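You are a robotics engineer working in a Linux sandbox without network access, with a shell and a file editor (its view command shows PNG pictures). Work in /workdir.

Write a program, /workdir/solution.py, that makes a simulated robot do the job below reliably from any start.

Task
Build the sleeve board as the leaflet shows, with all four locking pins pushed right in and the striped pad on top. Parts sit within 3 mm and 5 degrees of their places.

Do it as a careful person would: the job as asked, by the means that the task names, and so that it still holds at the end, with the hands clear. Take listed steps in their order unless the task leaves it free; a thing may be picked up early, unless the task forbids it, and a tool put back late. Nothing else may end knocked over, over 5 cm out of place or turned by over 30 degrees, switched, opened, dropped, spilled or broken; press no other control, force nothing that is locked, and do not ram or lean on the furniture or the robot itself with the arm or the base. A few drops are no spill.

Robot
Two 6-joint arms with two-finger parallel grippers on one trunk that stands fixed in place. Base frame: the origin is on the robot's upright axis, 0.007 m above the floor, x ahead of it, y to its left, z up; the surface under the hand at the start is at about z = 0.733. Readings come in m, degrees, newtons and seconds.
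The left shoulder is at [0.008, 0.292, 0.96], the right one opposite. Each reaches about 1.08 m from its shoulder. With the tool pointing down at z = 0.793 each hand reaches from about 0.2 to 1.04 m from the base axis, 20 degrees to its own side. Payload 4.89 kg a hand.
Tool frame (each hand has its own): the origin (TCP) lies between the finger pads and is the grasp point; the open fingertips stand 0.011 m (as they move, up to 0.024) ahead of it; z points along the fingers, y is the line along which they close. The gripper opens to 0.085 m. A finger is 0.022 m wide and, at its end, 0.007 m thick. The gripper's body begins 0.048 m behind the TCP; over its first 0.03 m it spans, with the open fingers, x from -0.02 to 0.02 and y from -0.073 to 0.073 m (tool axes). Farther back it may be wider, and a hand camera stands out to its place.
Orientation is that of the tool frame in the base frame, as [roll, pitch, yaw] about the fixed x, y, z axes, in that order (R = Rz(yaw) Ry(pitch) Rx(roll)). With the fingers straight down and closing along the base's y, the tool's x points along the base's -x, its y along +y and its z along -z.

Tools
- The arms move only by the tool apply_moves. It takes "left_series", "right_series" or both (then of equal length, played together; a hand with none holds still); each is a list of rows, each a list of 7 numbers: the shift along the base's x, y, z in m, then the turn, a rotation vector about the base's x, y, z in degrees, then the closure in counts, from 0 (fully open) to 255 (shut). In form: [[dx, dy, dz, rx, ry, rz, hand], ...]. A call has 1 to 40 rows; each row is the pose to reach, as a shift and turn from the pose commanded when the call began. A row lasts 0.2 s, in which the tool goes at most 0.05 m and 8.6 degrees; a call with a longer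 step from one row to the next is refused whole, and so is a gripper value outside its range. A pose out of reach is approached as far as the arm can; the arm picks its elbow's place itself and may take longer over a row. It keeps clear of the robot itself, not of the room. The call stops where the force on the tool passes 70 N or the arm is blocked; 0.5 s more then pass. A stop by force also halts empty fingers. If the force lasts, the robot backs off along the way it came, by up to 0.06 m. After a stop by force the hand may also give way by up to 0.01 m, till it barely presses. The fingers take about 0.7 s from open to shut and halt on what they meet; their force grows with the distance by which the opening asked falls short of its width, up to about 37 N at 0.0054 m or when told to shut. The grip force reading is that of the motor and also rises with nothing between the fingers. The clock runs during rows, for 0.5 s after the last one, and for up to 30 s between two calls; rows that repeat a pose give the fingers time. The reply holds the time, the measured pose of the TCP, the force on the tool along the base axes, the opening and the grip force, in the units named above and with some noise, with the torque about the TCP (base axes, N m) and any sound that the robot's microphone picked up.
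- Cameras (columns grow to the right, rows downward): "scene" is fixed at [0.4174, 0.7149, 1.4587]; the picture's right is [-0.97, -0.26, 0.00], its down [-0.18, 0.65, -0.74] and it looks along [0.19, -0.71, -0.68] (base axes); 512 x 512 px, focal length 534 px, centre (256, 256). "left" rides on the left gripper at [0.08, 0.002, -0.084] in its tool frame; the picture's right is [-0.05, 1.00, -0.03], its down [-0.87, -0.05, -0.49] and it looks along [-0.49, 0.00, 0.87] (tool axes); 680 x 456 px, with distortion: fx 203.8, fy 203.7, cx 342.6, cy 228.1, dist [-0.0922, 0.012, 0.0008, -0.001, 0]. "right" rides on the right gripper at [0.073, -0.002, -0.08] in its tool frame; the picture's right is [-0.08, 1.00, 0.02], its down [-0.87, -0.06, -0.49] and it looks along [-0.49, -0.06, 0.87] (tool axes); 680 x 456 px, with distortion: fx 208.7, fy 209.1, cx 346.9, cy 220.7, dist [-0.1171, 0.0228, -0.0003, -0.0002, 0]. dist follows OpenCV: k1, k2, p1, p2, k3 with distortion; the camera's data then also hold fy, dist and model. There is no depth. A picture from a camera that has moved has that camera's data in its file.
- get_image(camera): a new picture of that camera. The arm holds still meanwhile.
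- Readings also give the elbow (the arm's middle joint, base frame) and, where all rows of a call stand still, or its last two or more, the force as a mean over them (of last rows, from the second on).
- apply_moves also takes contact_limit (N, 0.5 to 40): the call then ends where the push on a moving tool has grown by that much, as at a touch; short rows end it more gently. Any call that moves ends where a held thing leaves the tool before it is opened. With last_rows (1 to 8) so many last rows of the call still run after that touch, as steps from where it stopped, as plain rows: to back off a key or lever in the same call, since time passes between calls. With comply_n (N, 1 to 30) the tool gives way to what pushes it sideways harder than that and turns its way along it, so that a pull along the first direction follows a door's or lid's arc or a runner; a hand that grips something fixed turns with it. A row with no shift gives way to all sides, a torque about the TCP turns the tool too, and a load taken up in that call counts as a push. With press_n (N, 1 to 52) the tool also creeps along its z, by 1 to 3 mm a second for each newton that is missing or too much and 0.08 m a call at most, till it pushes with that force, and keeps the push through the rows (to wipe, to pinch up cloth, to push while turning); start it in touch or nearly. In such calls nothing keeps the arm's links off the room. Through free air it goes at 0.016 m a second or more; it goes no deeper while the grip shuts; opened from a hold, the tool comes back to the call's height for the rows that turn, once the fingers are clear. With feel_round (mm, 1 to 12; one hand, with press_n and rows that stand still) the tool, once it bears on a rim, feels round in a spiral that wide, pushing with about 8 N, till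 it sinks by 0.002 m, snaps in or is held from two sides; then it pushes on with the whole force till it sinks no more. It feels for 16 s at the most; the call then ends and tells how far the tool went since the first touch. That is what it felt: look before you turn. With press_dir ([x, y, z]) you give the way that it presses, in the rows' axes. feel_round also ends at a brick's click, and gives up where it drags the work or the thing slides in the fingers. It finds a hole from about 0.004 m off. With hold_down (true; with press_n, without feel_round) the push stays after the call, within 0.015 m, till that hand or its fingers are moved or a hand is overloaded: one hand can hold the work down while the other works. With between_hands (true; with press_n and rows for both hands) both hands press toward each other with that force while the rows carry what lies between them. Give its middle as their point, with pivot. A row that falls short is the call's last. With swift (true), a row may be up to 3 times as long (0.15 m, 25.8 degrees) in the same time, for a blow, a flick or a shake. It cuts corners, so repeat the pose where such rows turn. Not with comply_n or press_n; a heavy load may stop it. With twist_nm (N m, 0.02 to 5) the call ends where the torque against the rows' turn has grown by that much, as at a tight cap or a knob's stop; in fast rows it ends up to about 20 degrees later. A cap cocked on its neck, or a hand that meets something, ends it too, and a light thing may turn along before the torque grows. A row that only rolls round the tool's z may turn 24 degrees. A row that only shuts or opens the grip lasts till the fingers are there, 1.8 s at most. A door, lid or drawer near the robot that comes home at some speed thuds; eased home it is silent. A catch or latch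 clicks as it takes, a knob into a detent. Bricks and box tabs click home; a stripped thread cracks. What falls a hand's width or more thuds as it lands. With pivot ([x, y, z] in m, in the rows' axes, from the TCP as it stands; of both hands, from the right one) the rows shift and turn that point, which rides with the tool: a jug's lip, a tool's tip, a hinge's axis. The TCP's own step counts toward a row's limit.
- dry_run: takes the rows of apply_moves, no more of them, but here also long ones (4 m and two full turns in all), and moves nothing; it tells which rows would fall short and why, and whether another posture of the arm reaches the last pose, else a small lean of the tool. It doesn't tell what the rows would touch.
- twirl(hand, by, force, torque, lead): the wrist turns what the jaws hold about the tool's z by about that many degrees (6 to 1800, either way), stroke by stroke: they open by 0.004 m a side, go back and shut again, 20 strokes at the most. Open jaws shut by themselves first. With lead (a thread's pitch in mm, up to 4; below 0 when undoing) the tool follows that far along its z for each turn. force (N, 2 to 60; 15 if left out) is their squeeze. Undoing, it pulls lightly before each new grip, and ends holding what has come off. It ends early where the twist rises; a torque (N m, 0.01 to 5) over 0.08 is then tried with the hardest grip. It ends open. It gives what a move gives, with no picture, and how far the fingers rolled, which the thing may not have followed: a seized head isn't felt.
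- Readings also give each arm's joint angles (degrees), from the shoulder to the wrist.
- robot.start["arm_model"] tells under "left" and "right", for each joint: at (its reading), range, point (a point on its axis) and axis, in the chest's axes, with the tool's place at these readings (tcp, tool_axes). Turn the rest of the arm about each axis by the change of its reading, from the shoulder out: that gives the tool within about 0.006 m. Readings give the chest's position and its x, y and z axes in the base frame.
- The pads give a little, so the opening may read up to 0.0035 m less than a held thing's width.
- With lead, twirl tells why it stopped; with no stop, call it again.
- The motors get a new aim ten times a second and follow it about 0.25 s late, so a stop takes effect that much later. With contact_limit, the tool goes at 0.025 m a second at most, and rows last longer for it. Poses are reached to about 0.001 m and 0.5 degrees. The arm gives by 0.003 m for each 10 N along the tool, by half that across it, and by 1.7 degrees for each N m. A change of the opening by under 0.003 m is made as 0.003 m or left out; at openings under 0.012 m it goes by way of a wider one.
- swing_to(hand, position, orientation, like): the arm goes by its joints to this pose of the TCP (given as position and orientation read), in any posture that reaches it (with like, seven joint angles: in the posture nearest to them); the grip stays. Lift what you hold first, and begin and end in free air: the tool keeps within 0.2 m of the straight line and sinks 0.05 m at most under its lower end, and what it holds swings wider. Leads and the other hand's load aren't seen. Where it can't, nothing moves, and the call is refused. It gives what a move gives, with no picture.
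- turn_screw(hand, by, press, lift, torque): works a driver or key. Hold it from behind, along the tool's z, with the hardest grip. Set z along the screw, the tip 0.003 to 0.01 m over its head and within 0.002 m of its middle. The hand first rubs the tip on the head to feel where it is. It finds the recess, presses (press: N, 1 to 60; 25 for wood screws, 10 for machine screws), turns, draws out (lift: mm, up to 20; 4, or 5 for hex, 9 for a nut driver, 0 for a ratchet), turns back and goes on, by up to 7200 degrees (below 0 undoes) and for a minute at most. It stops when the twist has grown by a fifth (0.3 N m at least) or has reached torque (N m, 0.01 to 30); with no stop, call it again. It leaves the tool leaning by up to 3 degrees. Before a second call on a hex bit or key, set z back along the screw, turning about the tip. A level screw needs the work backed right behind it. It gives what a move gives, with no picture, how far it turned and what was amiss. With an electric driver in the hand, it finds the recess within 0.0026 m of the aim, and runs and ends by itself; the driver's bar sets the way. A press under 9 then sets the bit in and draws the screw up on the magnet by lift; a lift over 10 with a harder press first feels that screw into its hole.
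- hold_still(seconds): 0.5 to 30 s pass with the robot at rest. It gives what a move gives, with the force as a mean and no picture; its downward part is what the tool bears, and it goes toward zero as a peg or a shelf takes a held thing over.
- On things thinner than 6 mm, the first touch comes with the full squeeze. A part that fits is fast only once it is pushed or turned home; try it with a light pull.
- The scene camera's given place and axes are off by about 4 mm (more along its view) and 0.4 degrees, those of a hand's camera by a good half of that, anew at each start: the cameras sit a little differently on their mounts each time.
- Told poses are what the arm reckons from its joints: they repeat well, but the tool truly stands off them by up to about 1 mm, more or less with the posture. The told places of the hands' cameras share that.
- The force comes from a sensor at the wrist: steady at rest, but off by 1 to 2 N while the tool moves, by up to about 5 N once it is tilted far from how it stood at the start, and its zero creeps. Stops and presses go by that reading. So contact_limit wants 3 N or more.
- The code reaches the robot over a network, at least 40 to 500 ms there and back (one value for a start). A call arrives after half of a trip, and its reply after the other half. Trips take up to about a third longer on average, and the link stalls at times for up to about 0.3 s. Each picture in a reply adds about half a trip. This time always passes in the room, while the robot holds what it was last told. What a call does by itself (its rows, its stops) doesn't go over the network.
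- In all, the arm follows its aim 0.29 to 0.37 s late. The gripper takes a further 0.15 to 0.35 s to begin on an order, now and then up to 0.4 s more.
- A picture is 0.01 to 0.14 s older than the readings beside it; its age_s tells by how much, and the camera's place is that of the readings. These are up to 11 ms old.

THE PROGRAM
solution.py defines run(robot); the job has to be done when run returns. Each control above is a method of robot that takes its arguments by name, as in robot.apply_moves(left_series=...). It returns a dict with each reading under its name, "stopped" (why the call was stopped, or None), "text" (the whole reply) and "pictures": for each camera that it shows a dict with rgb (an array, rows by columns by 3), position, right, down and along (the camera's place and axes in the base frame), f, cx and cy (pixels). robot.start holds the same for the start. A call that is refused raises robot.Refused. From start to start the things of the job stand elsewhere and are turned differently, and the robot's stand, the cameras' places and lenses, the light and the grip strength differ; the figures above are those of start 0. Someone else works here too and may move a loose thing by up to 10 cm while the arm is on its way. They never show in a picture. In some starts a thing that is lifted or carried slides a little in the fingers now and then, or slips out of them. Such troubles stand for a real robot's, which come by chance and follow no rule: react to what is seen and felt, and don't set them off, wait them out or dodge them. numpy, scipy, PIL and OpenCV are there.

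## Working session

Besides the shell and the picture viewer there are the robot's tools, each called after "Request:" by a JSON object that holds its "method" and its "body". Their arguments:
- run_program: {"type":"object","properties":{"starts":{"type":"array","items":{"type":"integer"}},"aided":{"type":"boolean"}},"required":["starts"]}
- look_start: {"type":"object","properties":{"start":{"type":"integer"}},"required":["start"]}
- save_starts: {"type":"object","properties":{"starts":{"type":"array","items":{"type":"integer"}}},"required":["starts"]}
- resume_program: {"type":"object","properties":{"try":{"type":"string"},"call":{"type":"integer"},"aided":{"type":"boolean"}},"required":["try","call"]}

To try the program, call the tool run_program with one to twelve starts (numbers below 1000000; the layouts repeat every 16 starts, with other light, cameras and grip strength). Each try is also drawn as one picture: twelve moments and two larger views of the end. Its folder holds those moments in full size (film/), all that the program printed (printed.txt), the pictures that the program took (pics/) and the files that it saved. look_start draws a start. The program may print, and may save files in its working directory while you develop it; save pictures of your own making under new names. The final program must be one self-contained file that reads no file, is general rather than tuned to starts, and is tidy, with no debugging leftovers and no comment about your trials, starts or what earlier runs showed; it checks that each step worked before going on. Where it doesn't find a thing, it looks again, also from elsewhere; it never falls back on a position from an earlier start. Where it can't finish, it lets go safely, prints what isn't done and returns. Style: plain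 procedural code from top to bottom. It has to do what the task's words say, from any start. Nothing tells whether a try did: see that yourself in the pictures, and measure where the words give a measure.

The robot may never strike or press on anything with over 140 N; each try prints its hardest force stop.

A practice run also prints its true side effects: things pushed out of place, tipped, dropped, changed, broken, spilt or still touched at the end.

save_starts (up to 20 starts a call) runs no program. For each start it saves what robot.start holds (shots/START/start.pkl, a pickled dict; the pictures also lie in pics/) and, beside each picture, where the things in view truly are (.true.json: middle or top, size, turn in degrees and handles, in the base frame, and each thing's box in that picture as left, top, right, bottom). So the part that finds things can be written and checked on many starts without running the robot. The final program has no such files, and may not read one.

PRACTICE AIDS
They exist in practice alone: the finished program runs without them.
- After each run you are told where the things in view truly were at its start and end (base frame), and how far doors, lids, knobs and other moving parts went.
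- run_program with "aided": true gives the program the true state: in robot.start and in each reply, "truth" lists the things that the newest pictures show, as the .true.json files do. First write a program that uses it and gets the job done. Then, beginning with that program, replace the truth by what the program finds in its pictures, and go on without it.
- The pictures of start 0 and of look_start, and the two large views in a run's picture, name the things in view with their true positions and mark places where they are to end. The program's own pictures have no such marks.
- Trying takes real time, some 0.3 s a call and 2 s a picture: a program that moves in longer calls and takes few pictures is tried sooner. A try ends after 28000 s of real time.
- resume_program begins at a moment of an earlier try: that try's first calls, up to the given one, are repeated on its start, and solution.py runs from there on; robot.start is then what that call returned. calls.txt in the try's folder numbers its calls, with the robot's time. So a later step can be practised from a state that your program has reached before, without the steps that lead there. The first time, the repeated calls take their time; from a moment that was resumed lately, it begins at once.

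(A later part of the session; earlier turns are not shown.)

```bash
cd /workdir; cat src/60* src/70*
```

```text
# ---------------------------------------------------------------- moving

@functools.cache
def hand_points(millimetres):
    """Points all over the hand, its camera and its cable box, at this opening."""
    pieces = hand_pieces(millimetres / 1000) + HAND_EXTRAS
    blend = box(*[np.linspace(0, 1, 4)] * 3)
    weights = np.prod(abs(blend[:, None] - box((0, 1), (0, 1), (0, 1))), axis=2)
    return np.vstack([weights @ piece for piece in pieces])


def link_points(links):
    return (links[:, :1] + np.linspace(0, 1, 6)[:, None] * (links[:, 1:] - links[:, :1])).reshape(-1, 3)


def arm_points(job, hand, T, width):
    """Balls, as middles and radii, that make up an arm with its tool at T."""
    reached = posture(job, hand, T)
    points = place(T, hand_points(round(width * 1000))[::3])
    if not reached:
        return points, np.zeros(len(points))
    return np.vstack([points, link_points(reached[1])]), np.r_[np.zeros(len(points)), LINK_RADII]


def room_around(job, points, ignore, radii=0.0):
    """The least distance of the points from the table's clutter and from the things."""
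    clutter = on_map(job["clutter"], points)
    room = np.where(clutter > 0, 0.6 * (points[:, 2] - job["table"] - clutter) - radii, 1).min()
    room = min(room, (np.maximum(points[:, 0] - TRUNK_FRONT, points[:, 2] - TRUNK_TOP) - radii).min() - 0.005,
               (np.minimum(points - job["bounds"][0], job["bounds"][1] - points)[:, :2].min(1) - radii).min())
    low, high = points.min(0), points.max(0)
    for name, thing in job["things"].items():
        middle = thing["T"][:3, 3]
        near = np.linalg.norm(middle - middle.clip(low, high)) < SHAPES[thing["kind"]]["radius"] + 0.05
        if near and name not in ignore:
            room = min(room, (distance_to(job, thing, points) - radii).min())
    return room


def room_between_arms(job, hand, T, width, other_T, other_width):
    a, a_radii = arm_points(job, hand, T, width)
    b, b_radii = arm_points(job, other_hand(hand), other_T, other_width)
    return (cdist(a, b) - a_radii[:, None] - b_radii).min()


def room_for_hand(job, hand, T, width, ignore=()):
    """How much room hand and arm have at this pose; -1 if it is out of reach."""
    reached = posture(job, hand, T)
    if not reached:
        return -1
    points, links = place(T, hand_points(round(width * 1000))), link_points(reached[1])
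    room = min(points[:, 2].min(), (links[:, 2] - LINK_RADII).min() - 0.01) - job["table"]
    if room < -0.003:
        return room
    return min(room, room_around(job, points, ignore), room_around(job, links, ignore, LINK_RADII + 0.005))


def room_for_thing(job, name, T, ignore=()):
    points = place(T, SHAPES[job["things"][name]["kind"]]["points"][::2] * job["scale"])
    return room_around(job, points, (name, *ignore))


def leg(start, goal, whole_turns=0, pace=1.0, turn_rate=7.8):
    """Poses from start to goal, two to a row, with a gentle start and end."""
    quaternion = Rotation.from_matrix(goal[:3, :3] @ start[:3, :3].T).as_quat(canonical=True)
    yaw = 2 * np.degrees(np.arctan2(quaternion[2], quaternion[3])) + 360 * whole_turns
    tip = rotvec(turn(Z, -yaw) @ goal[:3, :3] @ start[:3, :3].T)
    way = goal[:3, 3] - start[:3, 3]
    rows = max(np.linalg.norm(way) / 0.046, np.hypot(yaw, np.linalg.norm(tip)) / turn_rate) / pace
    count = 2 * int(np.ceil(rows + 1))
    speeds = np.minimum(np.minimum(np.arange(count), np.arange(count)[::-1]) + 1, 3)
    return [frame(start[:3, 3] + t * way, turn(Z, t * yaw) @ turn(tip, t) @ start[:3, :3])
            for t in np.cumsum(speeds) / speeds.sum()]


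def followable(job, hand, poses):
    postures = [posture(job, hand, T) for T in poses]
    return all(postures) and abs(np.diff([joints for joints, _ in postures], axis=0)).max() < 40


def room_on_way(job, hand, T, width, load=None, alone=False):
    """How much room an arm and its load (name, pose in the hand) have, also from the other arm unless alone."""
    room, other = room_for_hand(job, hand, T, width, load[:1] if load else ()), other_hand(hand)
    if load:
        held = dict(job["things"][load[0]], T=T @ load[1])
        room = min(room, room_for_thing(job, load[0], held["T"]), corners_of(job, held)[:, 2].min() - job["table"])
    if not alone:
        room = min(room, room_between_arms(job, hand, T, width, tool_pose(job, other), opening(job, other)))
    return room


def route(job, hand, start, goal, widths, load=None, alone=False):
    """The lowest clear way from start to goal, with the fingers going from one width to the other."""
    room = functools.partial(room_on_way, job, hand, load=load, alone=alone)

    def raised(T, height, drawn_in):
        inward = unit((job["shoulder"][hand] - T[:3, 3]) * (1, 1, 0))
        return shifted(T, Z * max(height - T[2, 3], 0) + drawn_in * inward)

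    ends = [(T[:3, 3], room(T, width) - 0.002) for T, width in ((start, widths[0]), (goal, max(widths)))]

    def clear(poses, i):
        margin = min([0.015] + [free + 0.1 * np.linalg.norm(poses[i][:3, 3] - p) for p, free in ends])
        return room(poses[i], widths[0] if i < 0.6 * len(poses) else max(widths)) > margin

    heights = [0, *(max(start[2, 3], goal[2, 3]) + np.array([0, 0.04, 0.09, 0.15, 0.22]))]
    for drawn_in, height, turns in itertools.product((0, 0.05, 0.12, -0.08, 0.2), heights, (0, 1, -1)):
        up, over = raised(start, height, drawn_in), raised(goal, height, drawn_in)
        poses = []
        for a, b, whole in ((start, up, 0), (up, over, turns), (over, goal, 0)):
            if a is up or not np.allclose(a, b):
                poses += leg(a, b, whole, 0.7 if load else 1.0, 4 if load and load[0] in ("arm", "pad") else 7.8)
        scattered = sorted(range(len(poses)), key=lambda i: 2 * i % 5)
        if followable(job, hand, poses) and all(clear(poses, i) for i in scattered):
            return poses
    return None


def closure(width):
    return float(np.clip(255 * (1 - width / FULL_OPENING), 0, 255))


def play(job, hand, poses, width=None, **options):
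    """Sends the poses as rows, the last third with the fingers at width; tells why it stopped, if so."""
    closures = np.full(len(poses), float(job["closure"][hand]))
    if width is not None:
        closures[2 * len(poses) // 3:] = closure(width)
    for first in range(0, len(poses), 40):
        aim, batch = job["aim"][hand], poses[first:first + 40]
        rows = [[*(T[:3, 3] - aim[:3, 3]), *rotvec(T[:3, :3] @ aim[:3, :3].T), fingers]
                for T, fingers in zip(batch, closures[first:])]
        job["reading"] = job["robot"].apply_moves(**{hand + "_series": np.array(rows).tolist()}, **options)
        job["closure"][hand] = rows[-1][6]
        stopped, now = job["reading"]["stopped"], tool_pose(job, hand)
        astray = apart(batch[-1], now)[0] > 0.002 and np.linalg.norm(tool_force(job, hand)) < 5
        job["aim"][hand] = now if stopped or astray or "press_n" in options else batch[-1]
        if hand in job["load"]:
            name, in_hand = job["load"][hand]
            job["things"][name]["T"] = now @ in_hand
            if opening(job, hand) < 0.003 or "left the tool" in (stopped or ""):
                del job["load"][hand]
                lose(job, name)
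                raise Setback(f"{name} slipped out of the fingers")
        if stopped:
            break
    return stopped


def set_opening(job, hand, width):
    play(job, hand, [job["aim"][hand]], width)


def go_straight(job, hand, goal, pace=0.5, **options):
    return play(job, hand, leg(job["aim"][hand], goal, pace=pace)[1::2] + [goal], **options)


def go(job, hand, goal, width=None):
    """Moves to the goal by a clear way and sets the fingers to width as it arrives; tells if it got there."""
    start, load = job["aim"][hand], job["load"].get(hand)
    widths = opening(job, hand), opening(job, hand) if width is None else width
    poses = route(job, hand, start, goal, widths, load)
    if not poses and room_on_way(job, hand, start, widths[0], load) < 0.015:
        steps = [leg(start, shifted(start, 0.03 * unit(way))) for way in box((-1, 0, 1), (-1, 0, 1), (0, 1))]
        step = max(steps, key=lambda step: sum(min(room_on_way(job, hand, T, widths[0], load), 0.015) for T in step))
        poses = route(job, hand, step[-1], goal, widths, load)
        poses = poses and step + poses
    if not poses or play(job, hand, poses[1::2] + [goal], width):
        return False
    job["aim"][hand] = between(job["aim"][hand], tool_pose(job, hand), 0.5)
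    return apart(tool_pose(job, hand), goal)[0] < 0.005


def homes(job, hand, other_poses):
    """Poses in which a hand is out of the way, with their room from the other hand's poses; the best first."""
    poses = [frame((x, side_of(hand) * y, job["table"] + z), pointing())
             for x, y, z in ((0.36, 0.42, 0.30), (0.52, 0.46, 0.40), (0.36, 0.46, 0.60), (0.68, 0.46, 0.45))]
    rooms = [min([0.06] + [room_between_arms(job, hand, home, FULL_OPENING, T, FULL_OPENING) for T in other_poses])
             for home in poses]
    return sorted(zip(rooms, poses), key=lambda option: -option[0])


def park(job, hand, other_poses=(), width=None):
    return any((apart(tool_pose(job, hand), home)[0] < 0.03 and width is None) or go(job, hand, home, width)
               for _, home in homes(job, hand, other_poses))


def go_past(job, hand, goal, width=None):
    """Like go, but sends the other arm home if that is in the way."""
    other, poses = other_hand(hand), [goal, tool_pose(job, hand)]
    if room_between_arms(job, hand, goal, FULL_OPENING, tool_pose(job, other), opening(job, other)) < 0.05:
        park(job, other, poses)
    if not (go(job, hand, goal, width) or (park(job, other, poses) and go(job, hand, goal, width))):
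        job["hindered"].append(hand)
        raise Setback(f"the {hand} hand found no way")


def push(job, hand, way, limit):
    """Moves slowly along the way till the push has grown by the limit; tells whether it has."""
    shares = np.linspace(0, 1, 2 + int(np.linalg.norm(way) / 0.002))[1:]
    return bool(play(job, hand, [shifted(job["aim"][hand], share * way) for share in shares], contact_limit=limit))


def press(job, hand, direction, force, rows, **options):
    play(job, hand, [job["aim"][hand]] * rows, press_n=force, press_dir=unit(direction).tolist(), **options)


def ease_off(job, hand):
    """Backs off till the tool hardly presses."""
    for _ in range(4):
        force = tool_force(job, hand)
        if np.linalg.norm(force) > 6:
            go_straight(job, hand, shifted(job["aim"][hand], force * (0.00015, 0.00015, 0.0004)))
            job["aim"][hand] = tool_pose(job, hand)


def straight_down(job, hand):
    """The direction in which to press so that the arm, as it gives, pushes straight down."""
    return -Z - 0.11 * unit((tool_pose(job, hand)[:3, 3] - job["shoulder"][hand]) * (1, 1, 0))


# ---------------------------------------------------------------- looking round

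CAMERA_PLACE, CAMERA_AIM = np.array([0.078, 0, -0.083]), unit([-0.3, 0, 0.954])


def viewpoint(target, distance, yaw, lean):
    """The tool pose whose camera has the target in the clear part of its picture."""
    R = pointing(yaw, lean)
    return frame(target - R @ (CAMERA_PLACE + distance * CAMERA_AIM), R)


def in_sight(job, hand, eye, target, ignore):
    """Whether neither the other arm nor a thing stands between this hand's camera and the target."""
    line = target + np.arange(0.02, np.linalg.norm(eye - target), 0.008)[:, None] * unit(eye - target)
    other = other_hand(hand)
    points, radii = arm_points(job, other, tool_pose(job, other), opening(job, other))
    return room_around(job, line, ignore) > 0 and (cdist(line, points) - radii).min() > 0.01


def viewpoints(job, hand, target, distance, sides=(), ignore=()):
    """Poses that show the target, best from one of these sides and near where the hand is."""
    options = []
    for yaw, lean, farther in itertools.product(range(0, 360, 20), (-10, 10, 30, 45), (0, 0.06, 0.14)):
        T = viewpoint(target, distance + farther, yaw, lean)
        shift, angle = apart(tool_pose(job, hand), T)
        askew = min((angle_between(place(T, CAMERA_PLACE) - target, side) for side in sides), default=0)
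        options.append((askew + 150 * farther + 20 * shift + 0.1 * angle, T))
    other = other_hand(hand)
    for _, T in sorted(options, key=lambda option: option[0]):
        if (posture(job, hand, T) and in_sight(job, hand, place(T, CAMERA_PLACE), target, ignore)
                and room_between_arms(job, hand, T, FULL_OPENING, tool_pose(job, other), opening(job, other)) > 0.04):
            yield T


def look_from(job, hand, poses, count=99):
    """Views from the first so many of these poses that the hand can get to."""
    views = []
    for T in itertools.islice((T for T in poses if room_for_hand(job, hand, T, FULL_OPENING) > 0.02), 10):
        if go(job, hand, T, FULL_OPENING):
            views.append(take_view(job, hand))
            if len(views) == count:
                break
    return views


def table_front(job):
    return AREA[0, 0] + MAP_CELL * np.argmax(job["bare"].mean(1) > 0.25)


def sweep(job, hand, variant=0):
    """Views of this hand's half of the table from above; each variant looks from other places."""
    if other_hand(hand) not in job["load"]:
        park(job, other_hand(hand))
    side, poses = side_of(hand), []
    for ahead, aside, yaw in ((0.12, 0.10, -10), (0.34, 0.13, -35), (0.36, 0.42, 20), (0.16, 0.42, -50), (0.04, 0.3, 0)):
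        x = table_front(job) + ahead + 0.05 * np.sin(2.0 * variant)
        y = side * (aside + 0.06 * np.sin(4.0 * variant))
        spot = (np.clip(x, 0.33, 0.85), y, job["table"] + 0.30)
        leaning = [frame(spot, pointing(side * yaw + 50 * np.sin(variant), lean)) for lean in (0, 10, 20)]
        poses += [T for T in leaning if posture(job, hand, T)][:1]
    return look_from(job, hand, poses)


def calibration_views(job, hand):
    """Views of the base board's nearer half from well different sides."""
    park(job, other_hand(hand))
    ends = place(job["things"]["base"]["T"], [(-0.09, 0, BASE_TOP), (0.09, 0, BASE_TOP)])
    target = max(ends, key=lambda end: side_of(hand) * end[1])
    views = []
    for yaw, leans in ((0, (35, 25)), (80, (-35, -25, -10)), (20, (-10, 0, 10)), (-80, (35, 25, 10))):
        poses = [viewpoint(target, distance, side_of(hand) * yaw, lean)
                 for lean in leans for distance in (0.24, 0.30, 0.36)]
        views += look_from(job, hand, [T for T in poses if T[2, 3] > job["table"] + 0.17], 1)
    return views


def survey(job):
    """Finds the table and all parts, and calibrates the hands' cameras on them."""
    job.update(things={}, tints={}, bare=False)
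    views = [take_view(job, hand) for hand in HANDS]
    map_table(job, views)
    job["clutter"] *= 0
    for variant in range(3):
        views += sweep(job, "right", variant) + sweep(job, "left", variant)
        if find_base(job, views):
            break
    else:
        raise Setback("the base board is nowhere to be seen")
    for name in ("holder", "arm", "rest", "post"):
        find(job, views, name)
    views += calibration_views(job, "left") + calibration_views(job, "right")
    for spans in ((10, 8, 6, 4), (3, 2, 2)):
        trusted = [name for name in job["things"] if name == "base" or likeness(job, views, name) > 0.65]
        fit(job, views, [resting(job, [name]) for name in trusted], spans, calibrate=True)
        fit(job, views, [resting(job, [name]) for name in job["things"]], (4, 3))
    job["calibrated"] = set(HANDS)
    for view in views:
        interpret(job, view)
    names = ("holder", "arm", "rest", "pad", "knee", "post", *PINS, *DOWELS)
    for variant in range(3):
        views += sweep(job, "right", variant) + sweep(job, "left", variant) if variant else []
        for name in names:
            if name not in job["things"] or likeness(job, views, name) < 0.7:
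                find(job, views, name)
        job["bare"] = False
        map_table(job, views)
        if job["things"].keys() >= set(names):
            break
    corners = np.vstack([corners_of(job, thing) for thing in job["things"].values()])
    reach = np.vstack([OWN_SPACE, corners + (0.28, 0.21, 0), corners - (0, 0.21, 0)])
    job["bounds"] = reach.min(0), reach.max(0)
    job["workplace"] = covered_by(np.vstack([corners + step for step in (0.04 * X, -X, 0.04 * Y, -0.04 * Y)]))
    return True


def free_hands_of(job):
    return [hand for hand in HANDS if hand not in job["load"]]


def views_round(job, spot):
    """Views of a spot on the table from three sides."""
    spot = np.r_[spot[:2], job["table"] + 0.02]
    hand = min(free_hands_of(job), key=lambda hand: np.linalg.norm(job["shoulder"][hand] - spot))
    if other_hand(hand) not in job["load"]:
        park(job, other_hand(hand))
    views = []
    for yaw in (70, 180, 290):
        poses = viewpoints(job, hand, spot, 0.27, [turn(Z, yaw) @ (X + 1.5 * Z)], list(job["things"]))
        views += look_from(job, hand, (T for T in poses if T[2, 3] > job["table"] + 0.17), 1)
    return views


def more_views(job, spot):
    """Ever wider sets of views: round the spot, if there is one, then all over the table."""
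    views = []
    if spot is not None:
        views += views_round(job, spot)
        yield views
    for variant in range(3):
        yield views + [view for hand in free_hands_of(job) for view in sweep(job, hand, variant)]


def look_for(job, name):
    """Finds a part anew."""
    for views in more_views(job, job["lost"].get(name)):
        if find(job, views, name) or find(job, views, name, on_things=True):
            _check(job, name)  # DEV
            return map_table(job, views)
    raise Setback(f"{name} is nowhere to be seen")


def look_for_work(job):
    """Finds the base board anew, with all that is built on it."""
    built = {name: job["things"][name] for name in job["built"]}
    for views in more_views(job, built["base"]["T"][:3, 3]):
        for name in built:
            del job["things"][name]
        found = find(job, views, "base") and job["things"]["base"]["T"]
        job["things"].update(built)
        for yaw in (0, 180) if found is not False else ():
            move_things(job, built, found @ frame(R=turn(Z, yaw)) @ inverse(built["base"]["T"]))
            if refit(job, views, resting(job, work(job))) and likeness(job, views, *built) > 0.7:
                return
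    raise Setback("the base board is nowhere to be seen")
```

```bash
cd /workdir; cat src/80*
```

```text
# ---------------------------------------------------------------- gripping

TIGHT = (*DOWELS, "pad")
BRACE_WIDTH = 0.014
BOARD_PINCHES = [((x, 0, BOARD / 2), closing, width) for x in (-0.008, -0.04, 0.025, -0.07, 0.055)
                 for closing, width in ((Y, 2 * arm_half_width(x)), (Z, BOARD))]
# Where the fingers can pinch each kind of part: the point, the closing direction and the width.
PINCHES = dict(
    post=[((0, 0, z), closing, width) for z in (0.01, 0.03) for closing, width in ((Y, 0.032), (X, 0.056))],
    knee=[((0.008, 0, 0.03), Y, 0.032), ((-0.01, 0, 0), Y, 0.032), ((0.05, 0, 0.03), Y, 0.032),
          ((0, 0, 0.053), X, 0.040), ((0, 0, 0.057), X, 0.040), ((0.004, 0, 0), X, 0.064)],
    arm=BOARD_PINCHES, pad=BOARD_PINCHES,
    pin=[((0, 0, 0.009), Y, 0.016), ((0, 0, 0.04), Y, 0.006)],
    dowel=[((0, 0, 0.004), Y, 0.012), ((0, 0, 0), Z, 0.026)])


def grip_at(point, inward, closing, beyond, width):
    """The tool pose, pointing inward, whose fingertips reach so far beyond a point."""
    z, y = unit(inward), unit(closing)
    return frame(np.asarray(point) + z * (beyond - fingertip(width)), np.c_[np.cross(y, z), y, z])


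def grips(job, name):
    """Ways to hold a part for putting it in: (cost, tool pose in the part's frame, width)."""
    kind, s = job["things"][name]["kind"], job["scale"]
    found = []
    for lean, flip in itertools.product(range(-50, 51, 5), (1, -1)):
        inward, corner = turn(Y, lean) @ -Z, 0.011 * abs(np.sin(np.radians(lean)))
        cost = abs(lean)
        if kind in ("post", "knee"):
            width = 0.032 * s
            T = grip_at((0.008 * (kind == "knee"), 0, SHOULDER * s - 0.012), inward, flip * Y, 0.016, width)
        elif kind in ("arm", "pad"):
            width = 2 * arm_half_width(-0.008) * s
            T = grip_at((-0.008, 0, 0.010 * s), inward, flip * Y, (0.010 * s - 0.003 - corner) / -inward[2], width)
            cost += 8 * (T[0, 0] > 0)
        elif kind == "dowel":
            width = 0.012 * s
            aside = 0.011 * np.sign(lean) * (1 - abs(lean) / 50 + inward[2])
            T = grip_at((aside, 0, 0.0015 + corner), inward, flip * Y, 0, width)
        else:
            width, cost = 0.016 * s, abs(lean - 15)
            T = grip_at((0, 0, PIN_HEAD * s - 0.0135), turn(Y, -lean) @ X, flip * Y, 0.006, width)
            if T[2, 0] > 0:
                continue
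            found.append((cost + 12, backed_off(T, 0.003), width))
        found.append((cost, T, width))
    return found


def seat(job, name):
    """A part's place in the base board's frame, and the way along which it goes in."""
    kind, s = name.split()[0], job["scale"]
    if kind == "pin":
        x, upper = SLOTS[PINS.index(name) % 2], name in PINS[2:]
        side = arm_half_width(x) if upper else BASE_HALF_WIDTH
        level = ARM_LEVEL + BOARD / 2 if upper else BASE_TOP - BOARD / 2
        spot, R = (x, -side - PIN_HEAD, level), turn(Z, 90) @ turn(Y, 90)
        return frame(s * np.array(spot), R), Y * s * (PIN_LENGTH - PIN_HEAD)
    if kind == "dowel":
        spot, depth = (DOWEL_HOLES[DOWELS.index(name)], 0, ARM_LEVEL + BOARD), DOWEL_HALF
    elif kind in ("post", "knee"):
        spot, depth = (SLOTS[kind == "knee"], 0, (BASE_TOP + ARM_LEVEL) / 2), BOARD
    else:
        spot, depth = (0, 0, ARM_LEVEL + BOARD * (kind == "pad")), DOWEL_HALF if kind == "pad" else BOARD
    return frame(s * np.array(spot)), -Z * s * depth


def goal_of(job, name):
    base = job["things"]["base"]["T"]
    T, way = seat(job, name)
    return base @ T, base[:3, :3] @ way


@functools.cache
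def spins(name):
    """Turns that leave a part the same, those about its own z first."""
    kind = name.split()[0]
    about_z = range(0, 360, {"post": 180, "dowel": 30, "pin": 15}.get(kind, 360))
    over = (0, 180) if kind in ("post", "knee", "dowel") else (0,)
    return np.array([frame(R=turn(Z, angle) @ turn(X, flip)) for flip in over for angle in about_z])


def backed_off(T, distance):
    return T @ frame((0, 0, -distance))


def strain(job, hand, T):
    """How awkward a pose is for the arm, as a cost; blurred after setbacks so that tries differ."""
    joints, _ = posture(job, hand, T) or (np.zeros(6), None)
    stretch = max(35 - joints[2], 0) + max(joints[2] - 148, 0) + max(abs(joints[5]) - 150, 0)
    crossing = max(-side_of(hand) * T[1, 3] - 0.12, 0)
    return (0.3 * stretch + 0.02 * abs(joints[5]) + 0.3 * angle_between(T[:3, 2], -Z) + 60 * crossing
            + 25 * abs(T[2, 1]) + 10 * job["hindered"].count(hand) + 5 * job["setbacks"] * job["chance"].random())


def open_width(width):
    return min(width + 0.022, FULL_OPENING)


def view_width(width):
    return min(width + 0.04, FULL_OPENING)


def can_take(job, hand, name, T, width):
    return (T[2, 2] < -0.3 and room_for_hand(job, hand, T, width, [name]) > 0.001
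            and room_for_hand(job, hand, T, open_width(width), [name]) > 0.001
            and room_for_hand(job, hand, backed_off(T, 0.02), open_width(width), [name]) > 0.001
            and room_for_hand(job, hand, backed_off(T, 0.045), view_width(width), [name]) > 0.004
            and bool(posture(job, hand, shifted(T, 0.035 * Z))))


def bearing_poses(job, hand, spots, other_poses=()):
    """Poses that set the shut fingertips on one of these spots of the work (cost, x, height), the best first."""
    options = []
    for (cost, x, z), yaw, lean in itertools.product(spots, range(0, 360, 15), range(-45, 46, 15)):
        R = pointing(yaw, lean)
        spot = place(job["things"]["base"]["T"], np.array([x, 0, z]) * job["scale"])
        T = frame(spot - R @ (0.011 * np.sign(lean), 0, fingertip(0)), R)
        if posture(job, hand, T):
            options.append((cost + strain(job, hand, T) + 0.05 * apart(T, tool_pose(job, hand))[1], T))
    return (T for _, T in sorted(options, key=lambda option: option[0])
            if all(room_between_arms(job, hand, T, 0, pose, 0.03) > (0.013 if job["load"] else 0.02) for pose in other_poses)
            and room_for_hand(job, hand, shifted(T, 0.025 * Z), 0) > 0.01)


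def holding_poses(job, hand, pin, other_poses):
    """Poses that hold the work down over this pin or nearer to the board's middle, so that it can't swivel."""
    top, line = ARM_LEVEL + BOARD, SLOTS[PINS.index(pin) % 2]
    spots = [(SLOTS[0], top), (SLOTS[1], top), (-0.01, top if "arm" in job["built"] else ARM_LEVEL)]
    return bearing_poses(job, hand, [(200 * (x - line), x, z) for x, z in spots if x >= line], other_poses)


def bracing_poses(job, hand, pin, other_poses):
    """Poses that set the fingertips against the work's far side, in line with this pin; the best first."""
    base, s = job["things"]["base"]["T"], job["scale"]
    x, y, z = seat(job, pin)[0][:3, 3]
    spots = [(0, -y - PIN_HEAD * s, z)]
    if pin in PINS[:2]:
        spots += [(1500 * up, 0.016 * s, BASE_TOP * s + up) for up in (0.011, 0.018, 0.025)]
    options = []
    for (cost, y, z), lean, aside, flip in itertools.product(spots, (0, 10, 20), range(-45, 46, 15), (1, -1)):
        R = turn(Y, aside) @ turn(X, -lean)
        T = base @ grip_at((x, y, z) + R @ (0, 0.011, 0), R @ -Z, flip * R @ X, 0, BRACE_WIDTH)
        if posture(job, hand, T):
            options.append((cost + strain(job, hand, T), T))
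    return (T for _, T in sorted(options, key=lambda option: option[0])
            if all(room_between_arms(job, hand, T, BRACE_WIDTH, pose, 0.03) > 0.02 for pose in other_poses)
            and room_for_hand(job, hand, shifted(T, 0.003 * base[:3, 1]), BRACE_WIDTH) > 0.002)


def able_hands(job):
    return [hand for hand in HANDS if job["hindered"].count(hand) < 2] or HANDS


def ways_in(job, name):
    """The hands and grips that can put the part in: (cost, hand, grip, width, tool poses before and at its place)."""
    goal, way = goal_of(job, name)
    found = []
    for (cost, grip, width), hand in itertools.product(sorted(grips(job, name), key=lambda g: g[0]), able_hands(job)):
        for put in [goal @ spin @ grip for spin in spins(name)][::1 + 2 * (name in DOWELS)]:
            hover = shifted(put, -way - 0.02 * unit(way))
            if put[2, 2] < -0.3 and all(room_for_hand(job, hand, T, width + 0.008, [name]) > 0.0008
                                        for T in (put, hover, between(put, hover, 0.5), backed_off(put, 0.045))):
                found.append((cost + strain(job, hand, hover), hand, grip, width, (hover, put)))
    return sorted(found, key=lambda option: option[0])


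def plan_mount(job, name, ways):
    """The easiest of these ways in by which the part can be taken as it lies."""
    lying, goal = job["things"][name]["T"], goal_of(job, name)[0]
    options = [(cost + strain(job, hand, T), hand, T, width, poses)
               for cost, hand, grip, width, poses in ways
               for T in lying @ spins(name) @ grip if T[2, 2] < -0.3 and posture(job, hand, T)]
    options.sort(key=lambda option: option[0])
    takes = (option for option in options if can_take(job, option[1], name, *option[2:4]))
    for _, hand, T, width, (hover, put) in itertools.islice(takes, 25):
        plan = dict(hand=hand, grip=inverse(lying) @ T, width=width, spin=inverse(goal) @ put @ inverse(T) @ lying)
        held_down = name not in PINS or any(True for _ in holding_poses(job, other_hand(hand), name, (hover, put)))
        if held_down and can_carry(job, name, plan, hover):
            return plan
    return None


def can_carry(job, name, plan, goal):
    """Whether there is a way to the goal for hand and part, and a place for the other hand meanwhile."""
    hand, start = plan["hand"], job["things"][name]["T"] @ plan["grip"]
    start = start if hand in job["load"] else shifted(start, 0.03 * Z)
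    return (homes(job, other_hand(hand), [start, backed_off(start, 0.03), goal])[0][0] > 0.02
            and route(job, hand, start, goal, [plan["width"]] * 2, (name, inverse(plan["grip"])), alone=True))


def pinches(job, name):
    """All ways in which a hand can pick the part up as it lies: (cost, hand, grip, width)."""
    thing, s, found = job["things"][name], job["scale"], []
    weight_at = np.mean([piece.mean(0) for piece in SHAPES[thing["kind"]]["pieces"]], 0)
    for (point, closing, width), angle, spin in itertools.product(PINCHES[thing["kind"]], range(0, 360, 15), spins(name)):
        inward, up = turn(closing, angle) @ np.roll(closing, 1), (thing["T"] @ spin)[2, :3]
        if up @ inward > -0.45 or (width < 0.02 and abs(up @ closing) > 0.27):
            continue
        toward_up = np.sign(up @ np.cross(closing, inward)) * np.cross(closing, inward)
        for (beyond, aside), flip in itertools.product(((0.012, 0), (0.006, 0), (0.002, 0), (0.002, 0.006)), (1, -1)):
            grip = spin @ grip_at(np.multiply(point, s) + aside * toward_up, inward, flip * closing, beyond, width * s)
            fingers = place(thing["T"] @ grip, hand_points(round(1000 * width * s) + 4))
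            if distance_to(job, thing, fingers).min() > 0.0008:
                found += [(300 * np.linalg.norm(point - weight_at) + 1000 * (aside - beyond), hand, grip, width * s)
                          for hand in able_hands(job) if can_take(job, hand, name, thing["T"] @ grip, width * s)]
    return found


def free_places(job, name, lie):
    """Poses in which the part would lie free on bare table, out of the pins' way, each with a cost."""
    thing, cells = job["things"][name], grid(MAP_CELL, job["table"] + 0.012)
    x, y, _ = place(inverse(job["things"]["base"]["T"]), cells).transpose(2, 0, 1)
    free = job["bare"] & job["workplace"] & ((abs(x + 0.1) > 0.12) | (abs(y + 0.09) > 0.12))
    for other in job["things"].values():
        free &= (other is thing) | (distance_to(job, other, cells) > 0.005)
    room = MAP_CELL * ndimage.distance_transform_edt(free)
    spots = cells[::4, ::4][free[::4, ::4]] * (1, 1, 0)
    found = []
    for yaw in range(0, 360, 15):
        R = turn(Z, yaw) @ lie
        corners = corners_of(job, dict(thing, T=frame(R=R)))
        lying = frame(np.r_[-corners.mean(0)[:2], job["table"] - corners[:, 2].min()], R)
        outline = place(lying, SHAPES[thing["kind"]]["points"][::7] * job["scale"])
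        margins = on_map(room, spots[:, None] + outline).min(1)
        costs = (30 * np.linalg.norm((spots - middle_of(job, name))[:, :2], axis=1) - 400 * margins.clip(0, 0.07)
                 + 1000 * (margins < 0.015))
        while len(costs) and costs.min() < 500:
            best = costs.argmin()
            found.append((costs[best], shifted(lying, spots[best])))
            costs[np.linalg.norm(spots - spots[best], axis=1) < 0.09] = 1000
    return found


def moves_to_table(job, name, holds, lie):
    """Plans that lay the part on a free place in this lie, the easiest first."""
    now, places, options = job["things"][name]["T"], free_places(job, name, lie), []
    for hand in HANDS:
        upright = []
        for cost, _, grip, width in (hold for hold in holds if hold[1] == hand):
            spin = min(spins(name), key=lambda spin: lie[2] @ (spin @ grip)[:3, 2])
            leans = [angle_between(R @ grip[:3, 2], -Z) for R in (now[:3, :3], lie @ spin[:3, :3])]
            low = place(places[0][1] @ spin @ grip, hand_points(round(1000 * width)))[:, 2].min() if places else 0
            if leans[1] < 63 and low > job["table"] + 0.001:
                upright.append((cost + 0.01 * np.square(leans).sum(), grip, width, spin))
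        for cost, grip, width, spin in sorted(upright, key=lambda option: option[0])[:8]:
            options += [(cost + more + strain(job, hand, spot @ spin @ grip) + strain(job, hand, now @ grip),
                         dict(hand=hand, grip=grip, width=width, spin=np.eye(4), spot=spot @ spin))
                        for more, spot in places if posture(job, hand, spot @ spin @ grip)]
    plans = (plan for _, plan in sorted(options, key=lambda option: option[0])
             if can_take(job, plan["hand"], name, plan["spot"] @ plan["grip"], plan["width"])
             and room_for_thing(job, name, plan["spot"]) > 0.015)
    offered = []
    for plan in itertools.islice(plans, 400):
        if all(apart(plan["spot"], T)[0] > 0.05 or apart(plan["spot"], T)[1] > 40 for T in offered):
            offered.append(plan["spot"])
            if can_carry(job, name, plan, shifted(plan["spot"] @ plan["grip"], 0.02 * Z)):
                yield plan


def plan_move(job, name):
    """A plan that lays the part so that it can be put in from there; failing that, a step toward it."""
    thing, holds, ways = job["things"][name], pinches(job, name), ways_in(job, name)
    lies = LIES[thing["kind"]]
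    for plan in itertools.islice(moves_to_table(job, name, holds, lies[0]), 30 if ways else 0):
        if plan_mount(dict(job, things={**job["things"], name: dict(thing, T=plan["spot"])}), name, ways):
            return plan
    return next((plan for lie in lies for plan in moves_to_table(job, name, holds, lie)), None)


def blocker(job, name):
    """A loose part that has to make way before this one can be put in, if that is what it takes."""
    spots = np.array([middle_of(job, name), goal_of(job, name)[0][:3, 3]])
    loose = [other for other in ORDER if other in job["things"] and other not in (name, *job["built"])
             and distance_to(job, job["things"][other], spots).min() < 0.15]
    culprit = None
    while loose:
        cleared = dict(job, things={other: thing for other, thing in job["things"].items() if other not in loose})
        if not plan_mount(cleared, name, ways_in(cleared, name)):
            break
        culprit = loose.pop()
    return culprit
```

```bash
cd /workdir; cat src/85* src/90*
```

```text
# ---------------------------------------------------------------- putting parts in

def take(job, name, plan):
    """Looks at the part once more, grips it and lifts it."""
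    hand, grip, width = plan["hand"], plan["grip"], plan["width"]
    thing = job["things"][name]
    go_past(job, hand, backed_off(thing["T"] @ grip, 0.045), view_width(width))
    flat = frame(middle_of(job, name), turn(Z, heading(thing["T"][:, 0])))
    sliding = freedom([name], flat, (0.0002 if name == "pad" else 0.005, 0.005, 0), (0, 0, 4))
    found_again = name in job["lost"] and np.linalg.norm(job["lost"][name] - middle_of(job, name)) < 0.004
    if not refit(job, [take_view(job, hand)], sliding) and not found_again:
        lose(job, name)
        raise Setback(f"{name} isn't where it was")
    go_straight(job, hand, backed_off(thing["T"] @ grip, 0.03), width=open_width(width))
    if go_straight(job, hand, thing["T"] @ grip, contact_limit=8):
        go_straight(job, hand, backed_off(job["aim"][hand], 0.001))
    if apart(job["aim"][hand], thing["T"] @ grip)[0] < 0.004:
        set_opening(job, hand, 0)
    say('   width', width, opening(job, hand), tool_force(job, hand))  # DEV
    if abs(opening(job, hand) - width + 0.0005) > 0.004:
        lose(job, name)
        let_go(job, hand)
        raise Setback(f"the fingers missed {name}")
    gripping = job["aim"][hand]
    job["load"][hand] = (name, inverse(gripping) @ thing["T"])
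    if go_straight(job, hand, shifted(gripping, 0.03 * Z), contact_limit=8):
        go_straight(job, hand, gripping, contact_limit=12)
        let_go(job, hand)
        lose(job, name)
        raise Setback(f"{name} is caught on something")


def put_pose(job, name, plan):
    """The tool pose that has the held part where the plan puts it, and the way along which it goes in."""
    goal, way = (plan["spot"], -0.001 * Z) if "spot" in plan else goal_of(job, name)
    return goal @ plan["spin"] @ inverse(job["load"][plan["hand"]][1]), way


def line_up(job, name, plan):
    """Brings the part before its place, and measures both with the cameras of both hands."""
    hand, other = plan["hand"], other_hand(plan["hand"])
    for _ in range(3):
        put, way = put_pose(job, name, plan)
        go_past(job, hand, shifted(put, -way - 0.02 * unit(way)))
        tool = tool_pose(job, hand)
        sides = tool[:3, 1], -tool[:3, 1]
        target = middle_of(job, name) + 0.02 * unit(way)
        views = look_from(job, other, viewpoints(job, other, target, 0.2, sides, [name]), 1)
        views.append(take_view(job, hand))
        in_pads = freedom([name], tool @ frame((0, 0, 0.012)), (0.004, 0.0003, 0.004), (0.4, 6, 0.4))
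        expected = job["things"][name]["T"]
        twisted = freedom([name], in_pads["pivot"], (0.01, 0.001, 0.005), (4, 15, 7))
        regripped = name in job["lost"] and abs(opening(job, hand) - plan["width"]) < 0.002
        if not (refit(job, views, in_pads) or refit(job, views, twisted) or regripped):
            raise Setback(f"{name} doesn't lie in the fingers as it should")
        if name in PINS and apart(expected, job["things"][name]["T"])[1] < 3:
            job["things"][name]["T"] = between(expected, job["things"][name]["T"], 0.5)
        job["load"][hand] = (name, inverse(tool) @ job["things"][name]["T"])
        if "spot" not in plan and not refit(job, views, resting(job, work(job), 0.004, 2)):
            look_for_work(job)
        before, (put, way) = put, put_pose(job, name, plan)
        _check(job, name, 'base')  # DEV
        if room_for_hand(job, hand, shifted(put, -0.5 * way * (name in TIGHT)), opening(job, hand), [name]) < -0.002:
            raise Setback(f"{name} has slid too far in the fingers")
        if apart(before, put)[0] < 0.008 and apart(before, put)[1] < 4:
            break
    if go_straight(job, hand, shifted(put, -way - 0.004 * unit(way)), contact_limit=8):
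        raise Setback(f"{name} met something before its place")


def bear_on(job, hand, poses, hold):
    """Presses shut fingertips down at the first of the poses that it gets to; tells how high they stay."""
    for T in itertools.islice(poses, 8):
        if go(job, hand, shifted(T, 0.03 * Z), 0):
            go_straight(job, hand, shifted(T, 0.003 * Z), contact_limit=5)
            press(job, hand, straight_down(job, hand), 50, 6 if hold else 12, hold_down=hold)
            say('   bear', hand, tool_force(job, hand), (tool_pose(job, hand) - T)[2, 3] * 1000, angle_between(T[:3, 2], -Z))  # DEV
            if tool_force(job, hand)[2] > 20:
                return tool_pose(job, hand)[2, 3] - T[2, 3]
            break
    job["hindered"].append(hand)
    raise Setback(f"the {hand} hand couldn't bear on the work")


def brace(job, hand, pin, other_poses):
    """Braces the work for a hard push on this pin, from behind if it can; tells how hard that may be."""
    way = goal_of(job, pin)[1]
    for T in itertools.islice(bracing_poses(job, hand, pin, other_poses), 8):
        behind = shifted(T, 0.003 * unit(way))
        if go(job, hand, backed_off(behind, 0.03), BRACE_WIDTH) and not go_straight(job, hand, behind, contact_limit=5):
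            go_straight(job, hand, T)
            say('   brace', hand, tool_force(job, hand), (inverse(job['things']['base']['T']) @ T)[:3, 2:].T.ravel() * 100)  # DEV
            return 40
    bear_on(job, hand, holding_poses(job, hand, pin, other_poses), hold=True)
    return 20


def lift_off(job, hand, aside=0):
    ease_off(job, hand)
    go_straight(job, hand, shifted(job["aim"][hand], 0.03 * Z + aside))


def push_home(job, name, plan):
    """Pushes the part in, feeling round for the hole where it meets a rim; tells if it is in."""
    hand = plan["hand"]
    put, way = put_pose(job, name, plan)
    inward, depth = unit(way), np.linalg.norm(way)

    def left():
        R = job['things']['base']['T'][:3, :3]  # DEV
        if job.get('_n') != len(REC.log): say('   at', (tool_pose(job, hand) - put)[:3, 3] @ R * 1000, 'F', tool_force(job, hand) @ R, list(REC.log[-1][1])[1:], (job['reading']['stopped'] or '').split('): ')[-1][:40])  # DEV
        job['_n'] = len(REC.log)  # DEV
        return (put - tool_pose(job, hand))[:3, 3] @ inward

    push(job, hand, (left() + 0.009) * inward, 9)
    if name in TIGHT:
        press(job, hand, straight_down(job, hand), 28, 8)
        ease_off(job, hand)
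    entered = depth - (0.006 if name in PINS else 0.003)
    for reach in (3, 6):
        if left() > entered:
            press(job, hand, inward, 28 if name in TIGHT else 10, 2, feel_round=reach)
            ease_off(job, hand)
    if name in TIGHT or left() > entered:
        return left() < entered
    for limit, near_enough in ((12, 0.001), (15, 0.003)):
        if left() > near_enough:
            push(job, hand, (left() + 0.012) * inward, limit)
    if left() > 0.003:
        limit = 22
        if name in PINS:
            lift_off(job, other_hand(hand))
            limit = brace(job, other_hand(hand), name, [tool_pose(job, hand), put])
        push(job, hand, (left() + 0.016) * inward, limit)
        left()  # DEV
        ease_off(job, hand)
    return left() < (0.03 if name in PINS else 0.005)


def let_go(job, hand):
    job["load"].pop(hand, None)
    width = min(opening(job, hand) + 0.014, FULL_OPENING)
    set_opening(job, hand, width)
    go_straight(job, hand, backed_off(job["aim"][hand], 0.045), width=max(width, 0.045))


def set_down(job, name, plan):
    """Lowers the held part on to the table and lets go of it."""
    if not push(job, plan["hand"], -0.035 * Z, 4):
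        raise Setback(f"{name} didn't reach the table")
    job["things"][name]["T"] = plan["spot"]
    let_go(job, plan["hand"])


def put_in(job, name, plan):
    """Puts the held part into its place and lets go of it."""
    hand, other = plan["hand"], other_hand(plan["hand"])
    for _ in range(3):
        line_up(job, name, plan)
        put, way = put_pose(job, name, plan)
        if name in PINS:
            bear_on(job, other, holding_poses(job, other, name, [tool_pose(job, hand), put]), hold=True)
        went_in = push_home(job, name, plan)
        if went_in:
            job["things"][name]["T"] = goal_of(job, name)[0]
            job["built"].append(name)
            let_go(job, hand)
        else:
            out = ((put - tool_pose(job, hand))[:3, 3] - way) @ unit(way) - 0.015
            push(job, hand, out * unit(way), 35)
        if name in PINS:
            lift_off(job, other, 0.006 * unit(way))
        if went_in:
            return
    raise Setback(f"{name} didn't go in")


def standing_out(job, views, name):
    """How far a part that was put in stands out of its place; None if the views don't show it there."""
    thing, others = job["things"][name], [other for other in work(job) if other != name]
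    if not refit(job, views, resting(job, work(job), 0.003, 1)):
        return None
    goal, way = goal_of(job, name)
    poses = [shifted(goal, -out * unit(way)) for out in np.arange(0, np.linalg.norm(way), 0.001)]
    scores = edge_scores(job, views, thing["kind"], poses, 1.5)
    results = []
    for thing["T"] in (goal, poses[scores.argmax()]):
        fit(job, views, [freedom([name], frame(R=swing(Z + 0.001 * X, way)), (0.0003, 0.0003, 0.003), 0),
                         resting(job, others, 0.002, 1)], (4, 3, 2))
        out = (goal_of(job, name)[0] - thing["T"])[:3, 3] @ unit(way)
        results.append((likeness(job, views, name, coloured_share=0.3) - 0.1 * len(results), out))
    thing["T"] = goal_of(job, name)[0]
    quality, out = max(results)
    say('   out', name, (np.array(results) * (100, 1000)).ravel()); _check(job, name)  # DEV
    return out if quality > 0.5 else None


def press_home(job, name):
    """Presses a part right down with the fingertips; tells how far it still stands out at each spot."""
    top = ARM_LEVEL + BOARD + BOARD * (name == "pad") + DOWEL_HALF * (name in DOWELS)
    heights = []
    for x in {"pad": DOWEL_HOLES, "arm": DOWEL_HOLES[:1]}.get(name, [seat(job, name)[0][0, 3] / job["scale"]]):
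        spot = place(job["things"]["base"]["T"], (x, 0, top))
        hand = min(HANDS, key=lambda hand: np.linalg.norm(tool_pose(job, hand)[:3, 3] - spot) + job["hindered"].count(hand))
        park(job, other_hand(hand))
        heights.append(bear_on(job, hand, bearing_poses(job, hand, [(0, x, top)]), hold=False))
        lift_off(job, hand)
    return heights


def push_pin_home(job, name, out):
    """Pushes a pin that stands out by so much right in with the shut fingertips."""
    goal, way = goal_of(job, name)
    job["things"][name]["T"] = shifted(goal, -out * unit(way))
    stroke = (out + 0.03) * unit(way)
    options = [(cost + strain(job, hand, T), hand, T)
               for (cost, grip, _), spin, hand in itertools.product(grips(job, name), spins(name), HANDS)
               for T in [shifted(goal, -stroke) @ spin @ grip]
               if T[2, 2] < -0.3 and room_for_hand(job, hand, T, 0) > 0.001]
    if not options:
        raise Setback(f"no hand can get at {name}")
    _, hand, T = min(options, key=lambda option: option[0])
    go_past(job, hand, backed_off(T, 0.04), 0)
    go_straight(job, hand, T, contact_limit=8)
    other = other_hand(hand)
    push(job, hand, stroke - 0.003 * unit(way), brace(job, other, name, [T, shifted(T, stroke - 0.017 * unit(way))]))
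    say('   pushed', (tool_pose(job, hand) - T)[:3, 3] @ unit(way) * 1000 - out * 1000 - 13, tool_force(job, hand), tool_force(job, other))  # DEV
    job["things"][name]["T"] = goal
    ease_off(job, hand)
    go_straight(job, hand, backed_off(T, 0.04), width=0.045)
    lift_off(job, other, 0.006 * unit(way))


def side_views(job, name):
    """Views of a part's place from two sides, a little different each time."""
    spot = goal_of(job, name)[0][:3, 3]
    sides = np.array([(1.2, -0.5, 1), (-1.2, -0.5, 1)] if name in PINS else [(0, 1.5, 1), (0, -1.5, 1)])
    views = []
    for side in (sides + job["chance"].uniform(-0.3, 0.3, (2, 3))) @ job["things"]["base"]["T"][:3, :3].T:
        for hand in sorted(HANDS, key=lambda hand: np.linalg.norm(job["shoulder"][hand] - spot - 0.1 * side)):
            park(job, other_hand(hand))
            seen = look_from(job, hand, viewpoints(job, hand, spot, 0.2, [side], [name]), 1)
            views += seen
            if seen:
                break
    return views


def secure(job, name):
    """Checks that a part which was put in is there, and gets it right home."""
    for tries in range(4):
        out = None if tries else standing_out(job, [take_view(job, hand) for hand in HANDS], name)
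        if out is None or out > 0.002:
            views = side_views(job, name)
            if not refit(job, views, resting(job, [other for other in work(job) if other != name])):
                look_for_work(job)
            out = standing_out(job, views, name)
        if out is None:
            job["built"].remove(name)
            lose(job, name)
            look_for(job, name)
            raise Setback(f"{name} isn't in its place")
        gaps = press_home(job, name) if name in TIGHT or (out > 0.002 and name not in PINS) else [out]
        if max(gaps) < 0.002:
            job["secured"].append(name)
            return
        if name in PINS:
            push_pin_home(job, name, out)
        elif min(gaps) > (0.009 if name in TIGHT else 0.004):
            job["built"].remove(name)
            move_things(job, [name], frame(np.mean(gaps) * Z))
            raise Setback(f"{name} sits on the rim of its place")


def free_hands(job):
    """After a setback: stops pressing, and lays down what a hand still holds."""
    for hand in HANDS:
        if np.linalg.norm(tool_force(job, hand)) > 12:
            lift_off(job, hand)
    for hand, (name, in_hand) in list(job["load"].items()):
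        held = [(0, hand, inverse(in_hand), opening(job, hand))]
        plans = (plan for lie in LIES[job["things"][name]["kind"]] for plan in moves_to_table(job, name, held, lie))
        for plan in itertools.islice(plans, 10):
            over = shifted(put_pose(job, name, plan)[0], 0.04 * Z)
            park(job, other_hand(hand), [over, tool_pose(job, hand)])
            if go(job, hand, over):
                break
        push(job, hand, -0.3 * Z, 4)
        let_go(job, hand)
        lose(job, name)


def mount(job, name):
    """One try at a part: puts it in, or else lays it or what is in its way so that the next try can."""
    if name not in job["things"]:
        goal, way = goal_of(job, name)
        if name in job["lost"] and np.linalg.norm(np.cross(job["lost"][name] - goal[:3, 3], unit(way))) < 0.01:
            job["things"][name] = dict(kind=name.split()[0], T=goal)
            job["built"].append(name)
            return
        look_for(job, name)
    plan = plan_mount(job, name, ways_in(job, name))
    if plan:
        say('  plan', plan['hand'], plan['grip'][:3, 2]); _check(job, name)  # DEV
        take(job, name, plan)
        put_in(job, name, plan)
        return
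    for moved in filter(None, (blocker(job, name), name)):
        plan = plan_move(job, moved)
        if plan:
            say('  move', moved, plan['hand'], plan['grip'][:3, 2], plan['spot'][:3, 3] * 1000); _check(job, moved)  # DEV
            take(job, moved, plan)
            line_up(job, moved, plan)
            set_down(job, moved, plan)
            return
    lose(job, name)
    job["hindered"] = []
    raise Setback(f"no hand can take {name}")


# ---------------------------------------------------------------- the job

def attempt(job, step, *arguments):
    """Runs a step with both hands free; tells whether it was done, and prints a setback."""
    try:
        free_hands(job)
        return step(job, *arguments)
    except (Setback, job["robot"].Refused) as setback:
        print(setback)
        job["setbacks"] += 1
        say('SETBACK', setback)  # DEV
        return False


def add_part(job, name):
    if name not in job["built"]:
        mount(job, name)
    if name in job["built"]:
        if name in job["secured"]: return True  # DEV
        secure(job, name)
    return name in job["built"]


def build(job):
    """Puts the parts in, in the leaflet's order, with several tries for each."""
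    for name in ORDER:
        job.update(hindered=[], setbacks=0)
        if not any(attempt(job, add_part, name) for _ in range(10)):
            return


def withdraw(job):
    return all([park(job, hand, width=FULL_OPENING) for hand in HANDS])


def run(robot):
    start = robot.start
    job = dict(robot=robot, reading=start, table=0.74, scale=1.0, bare=False, bounds=OWN_SPACE,
               things={}, lost={}, load={}, built=["base"], secured=[], hindered=[], calibrated=set(),
               chance=np.random.default_rng(0), setbacks=0,
               mount={hand: np.zeros(6) for hand in HANDS},
               closure={hand: 0 for hand in HANDS},
               shoulder={hand: np.add(start["arm_model"][hand]["point"][0], start["chest position"])
                         for hand in HANDS})
    job["aim"] = {hand: tool_pose(job, hand) for hand in HANDS}
    if any(attempt(job, survey) for _ in range(2)):
        say(job['table'], job['scale'], {h: m * 1000 for h, m in job['mount'].items()}, 'missing', set(ORDER) - set(job['things']))  # DEV
        build(job)
    if not any(attempt(job, withdraw) for _ in range(3)):
        print("the hands couldn't be taken clear")
    undone = [name for name in ORDER if name not in job["secured"]]
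    print("not done, or not seen to be home: " + ", ".join(undone) if undone else "the sleeve board is built")
```

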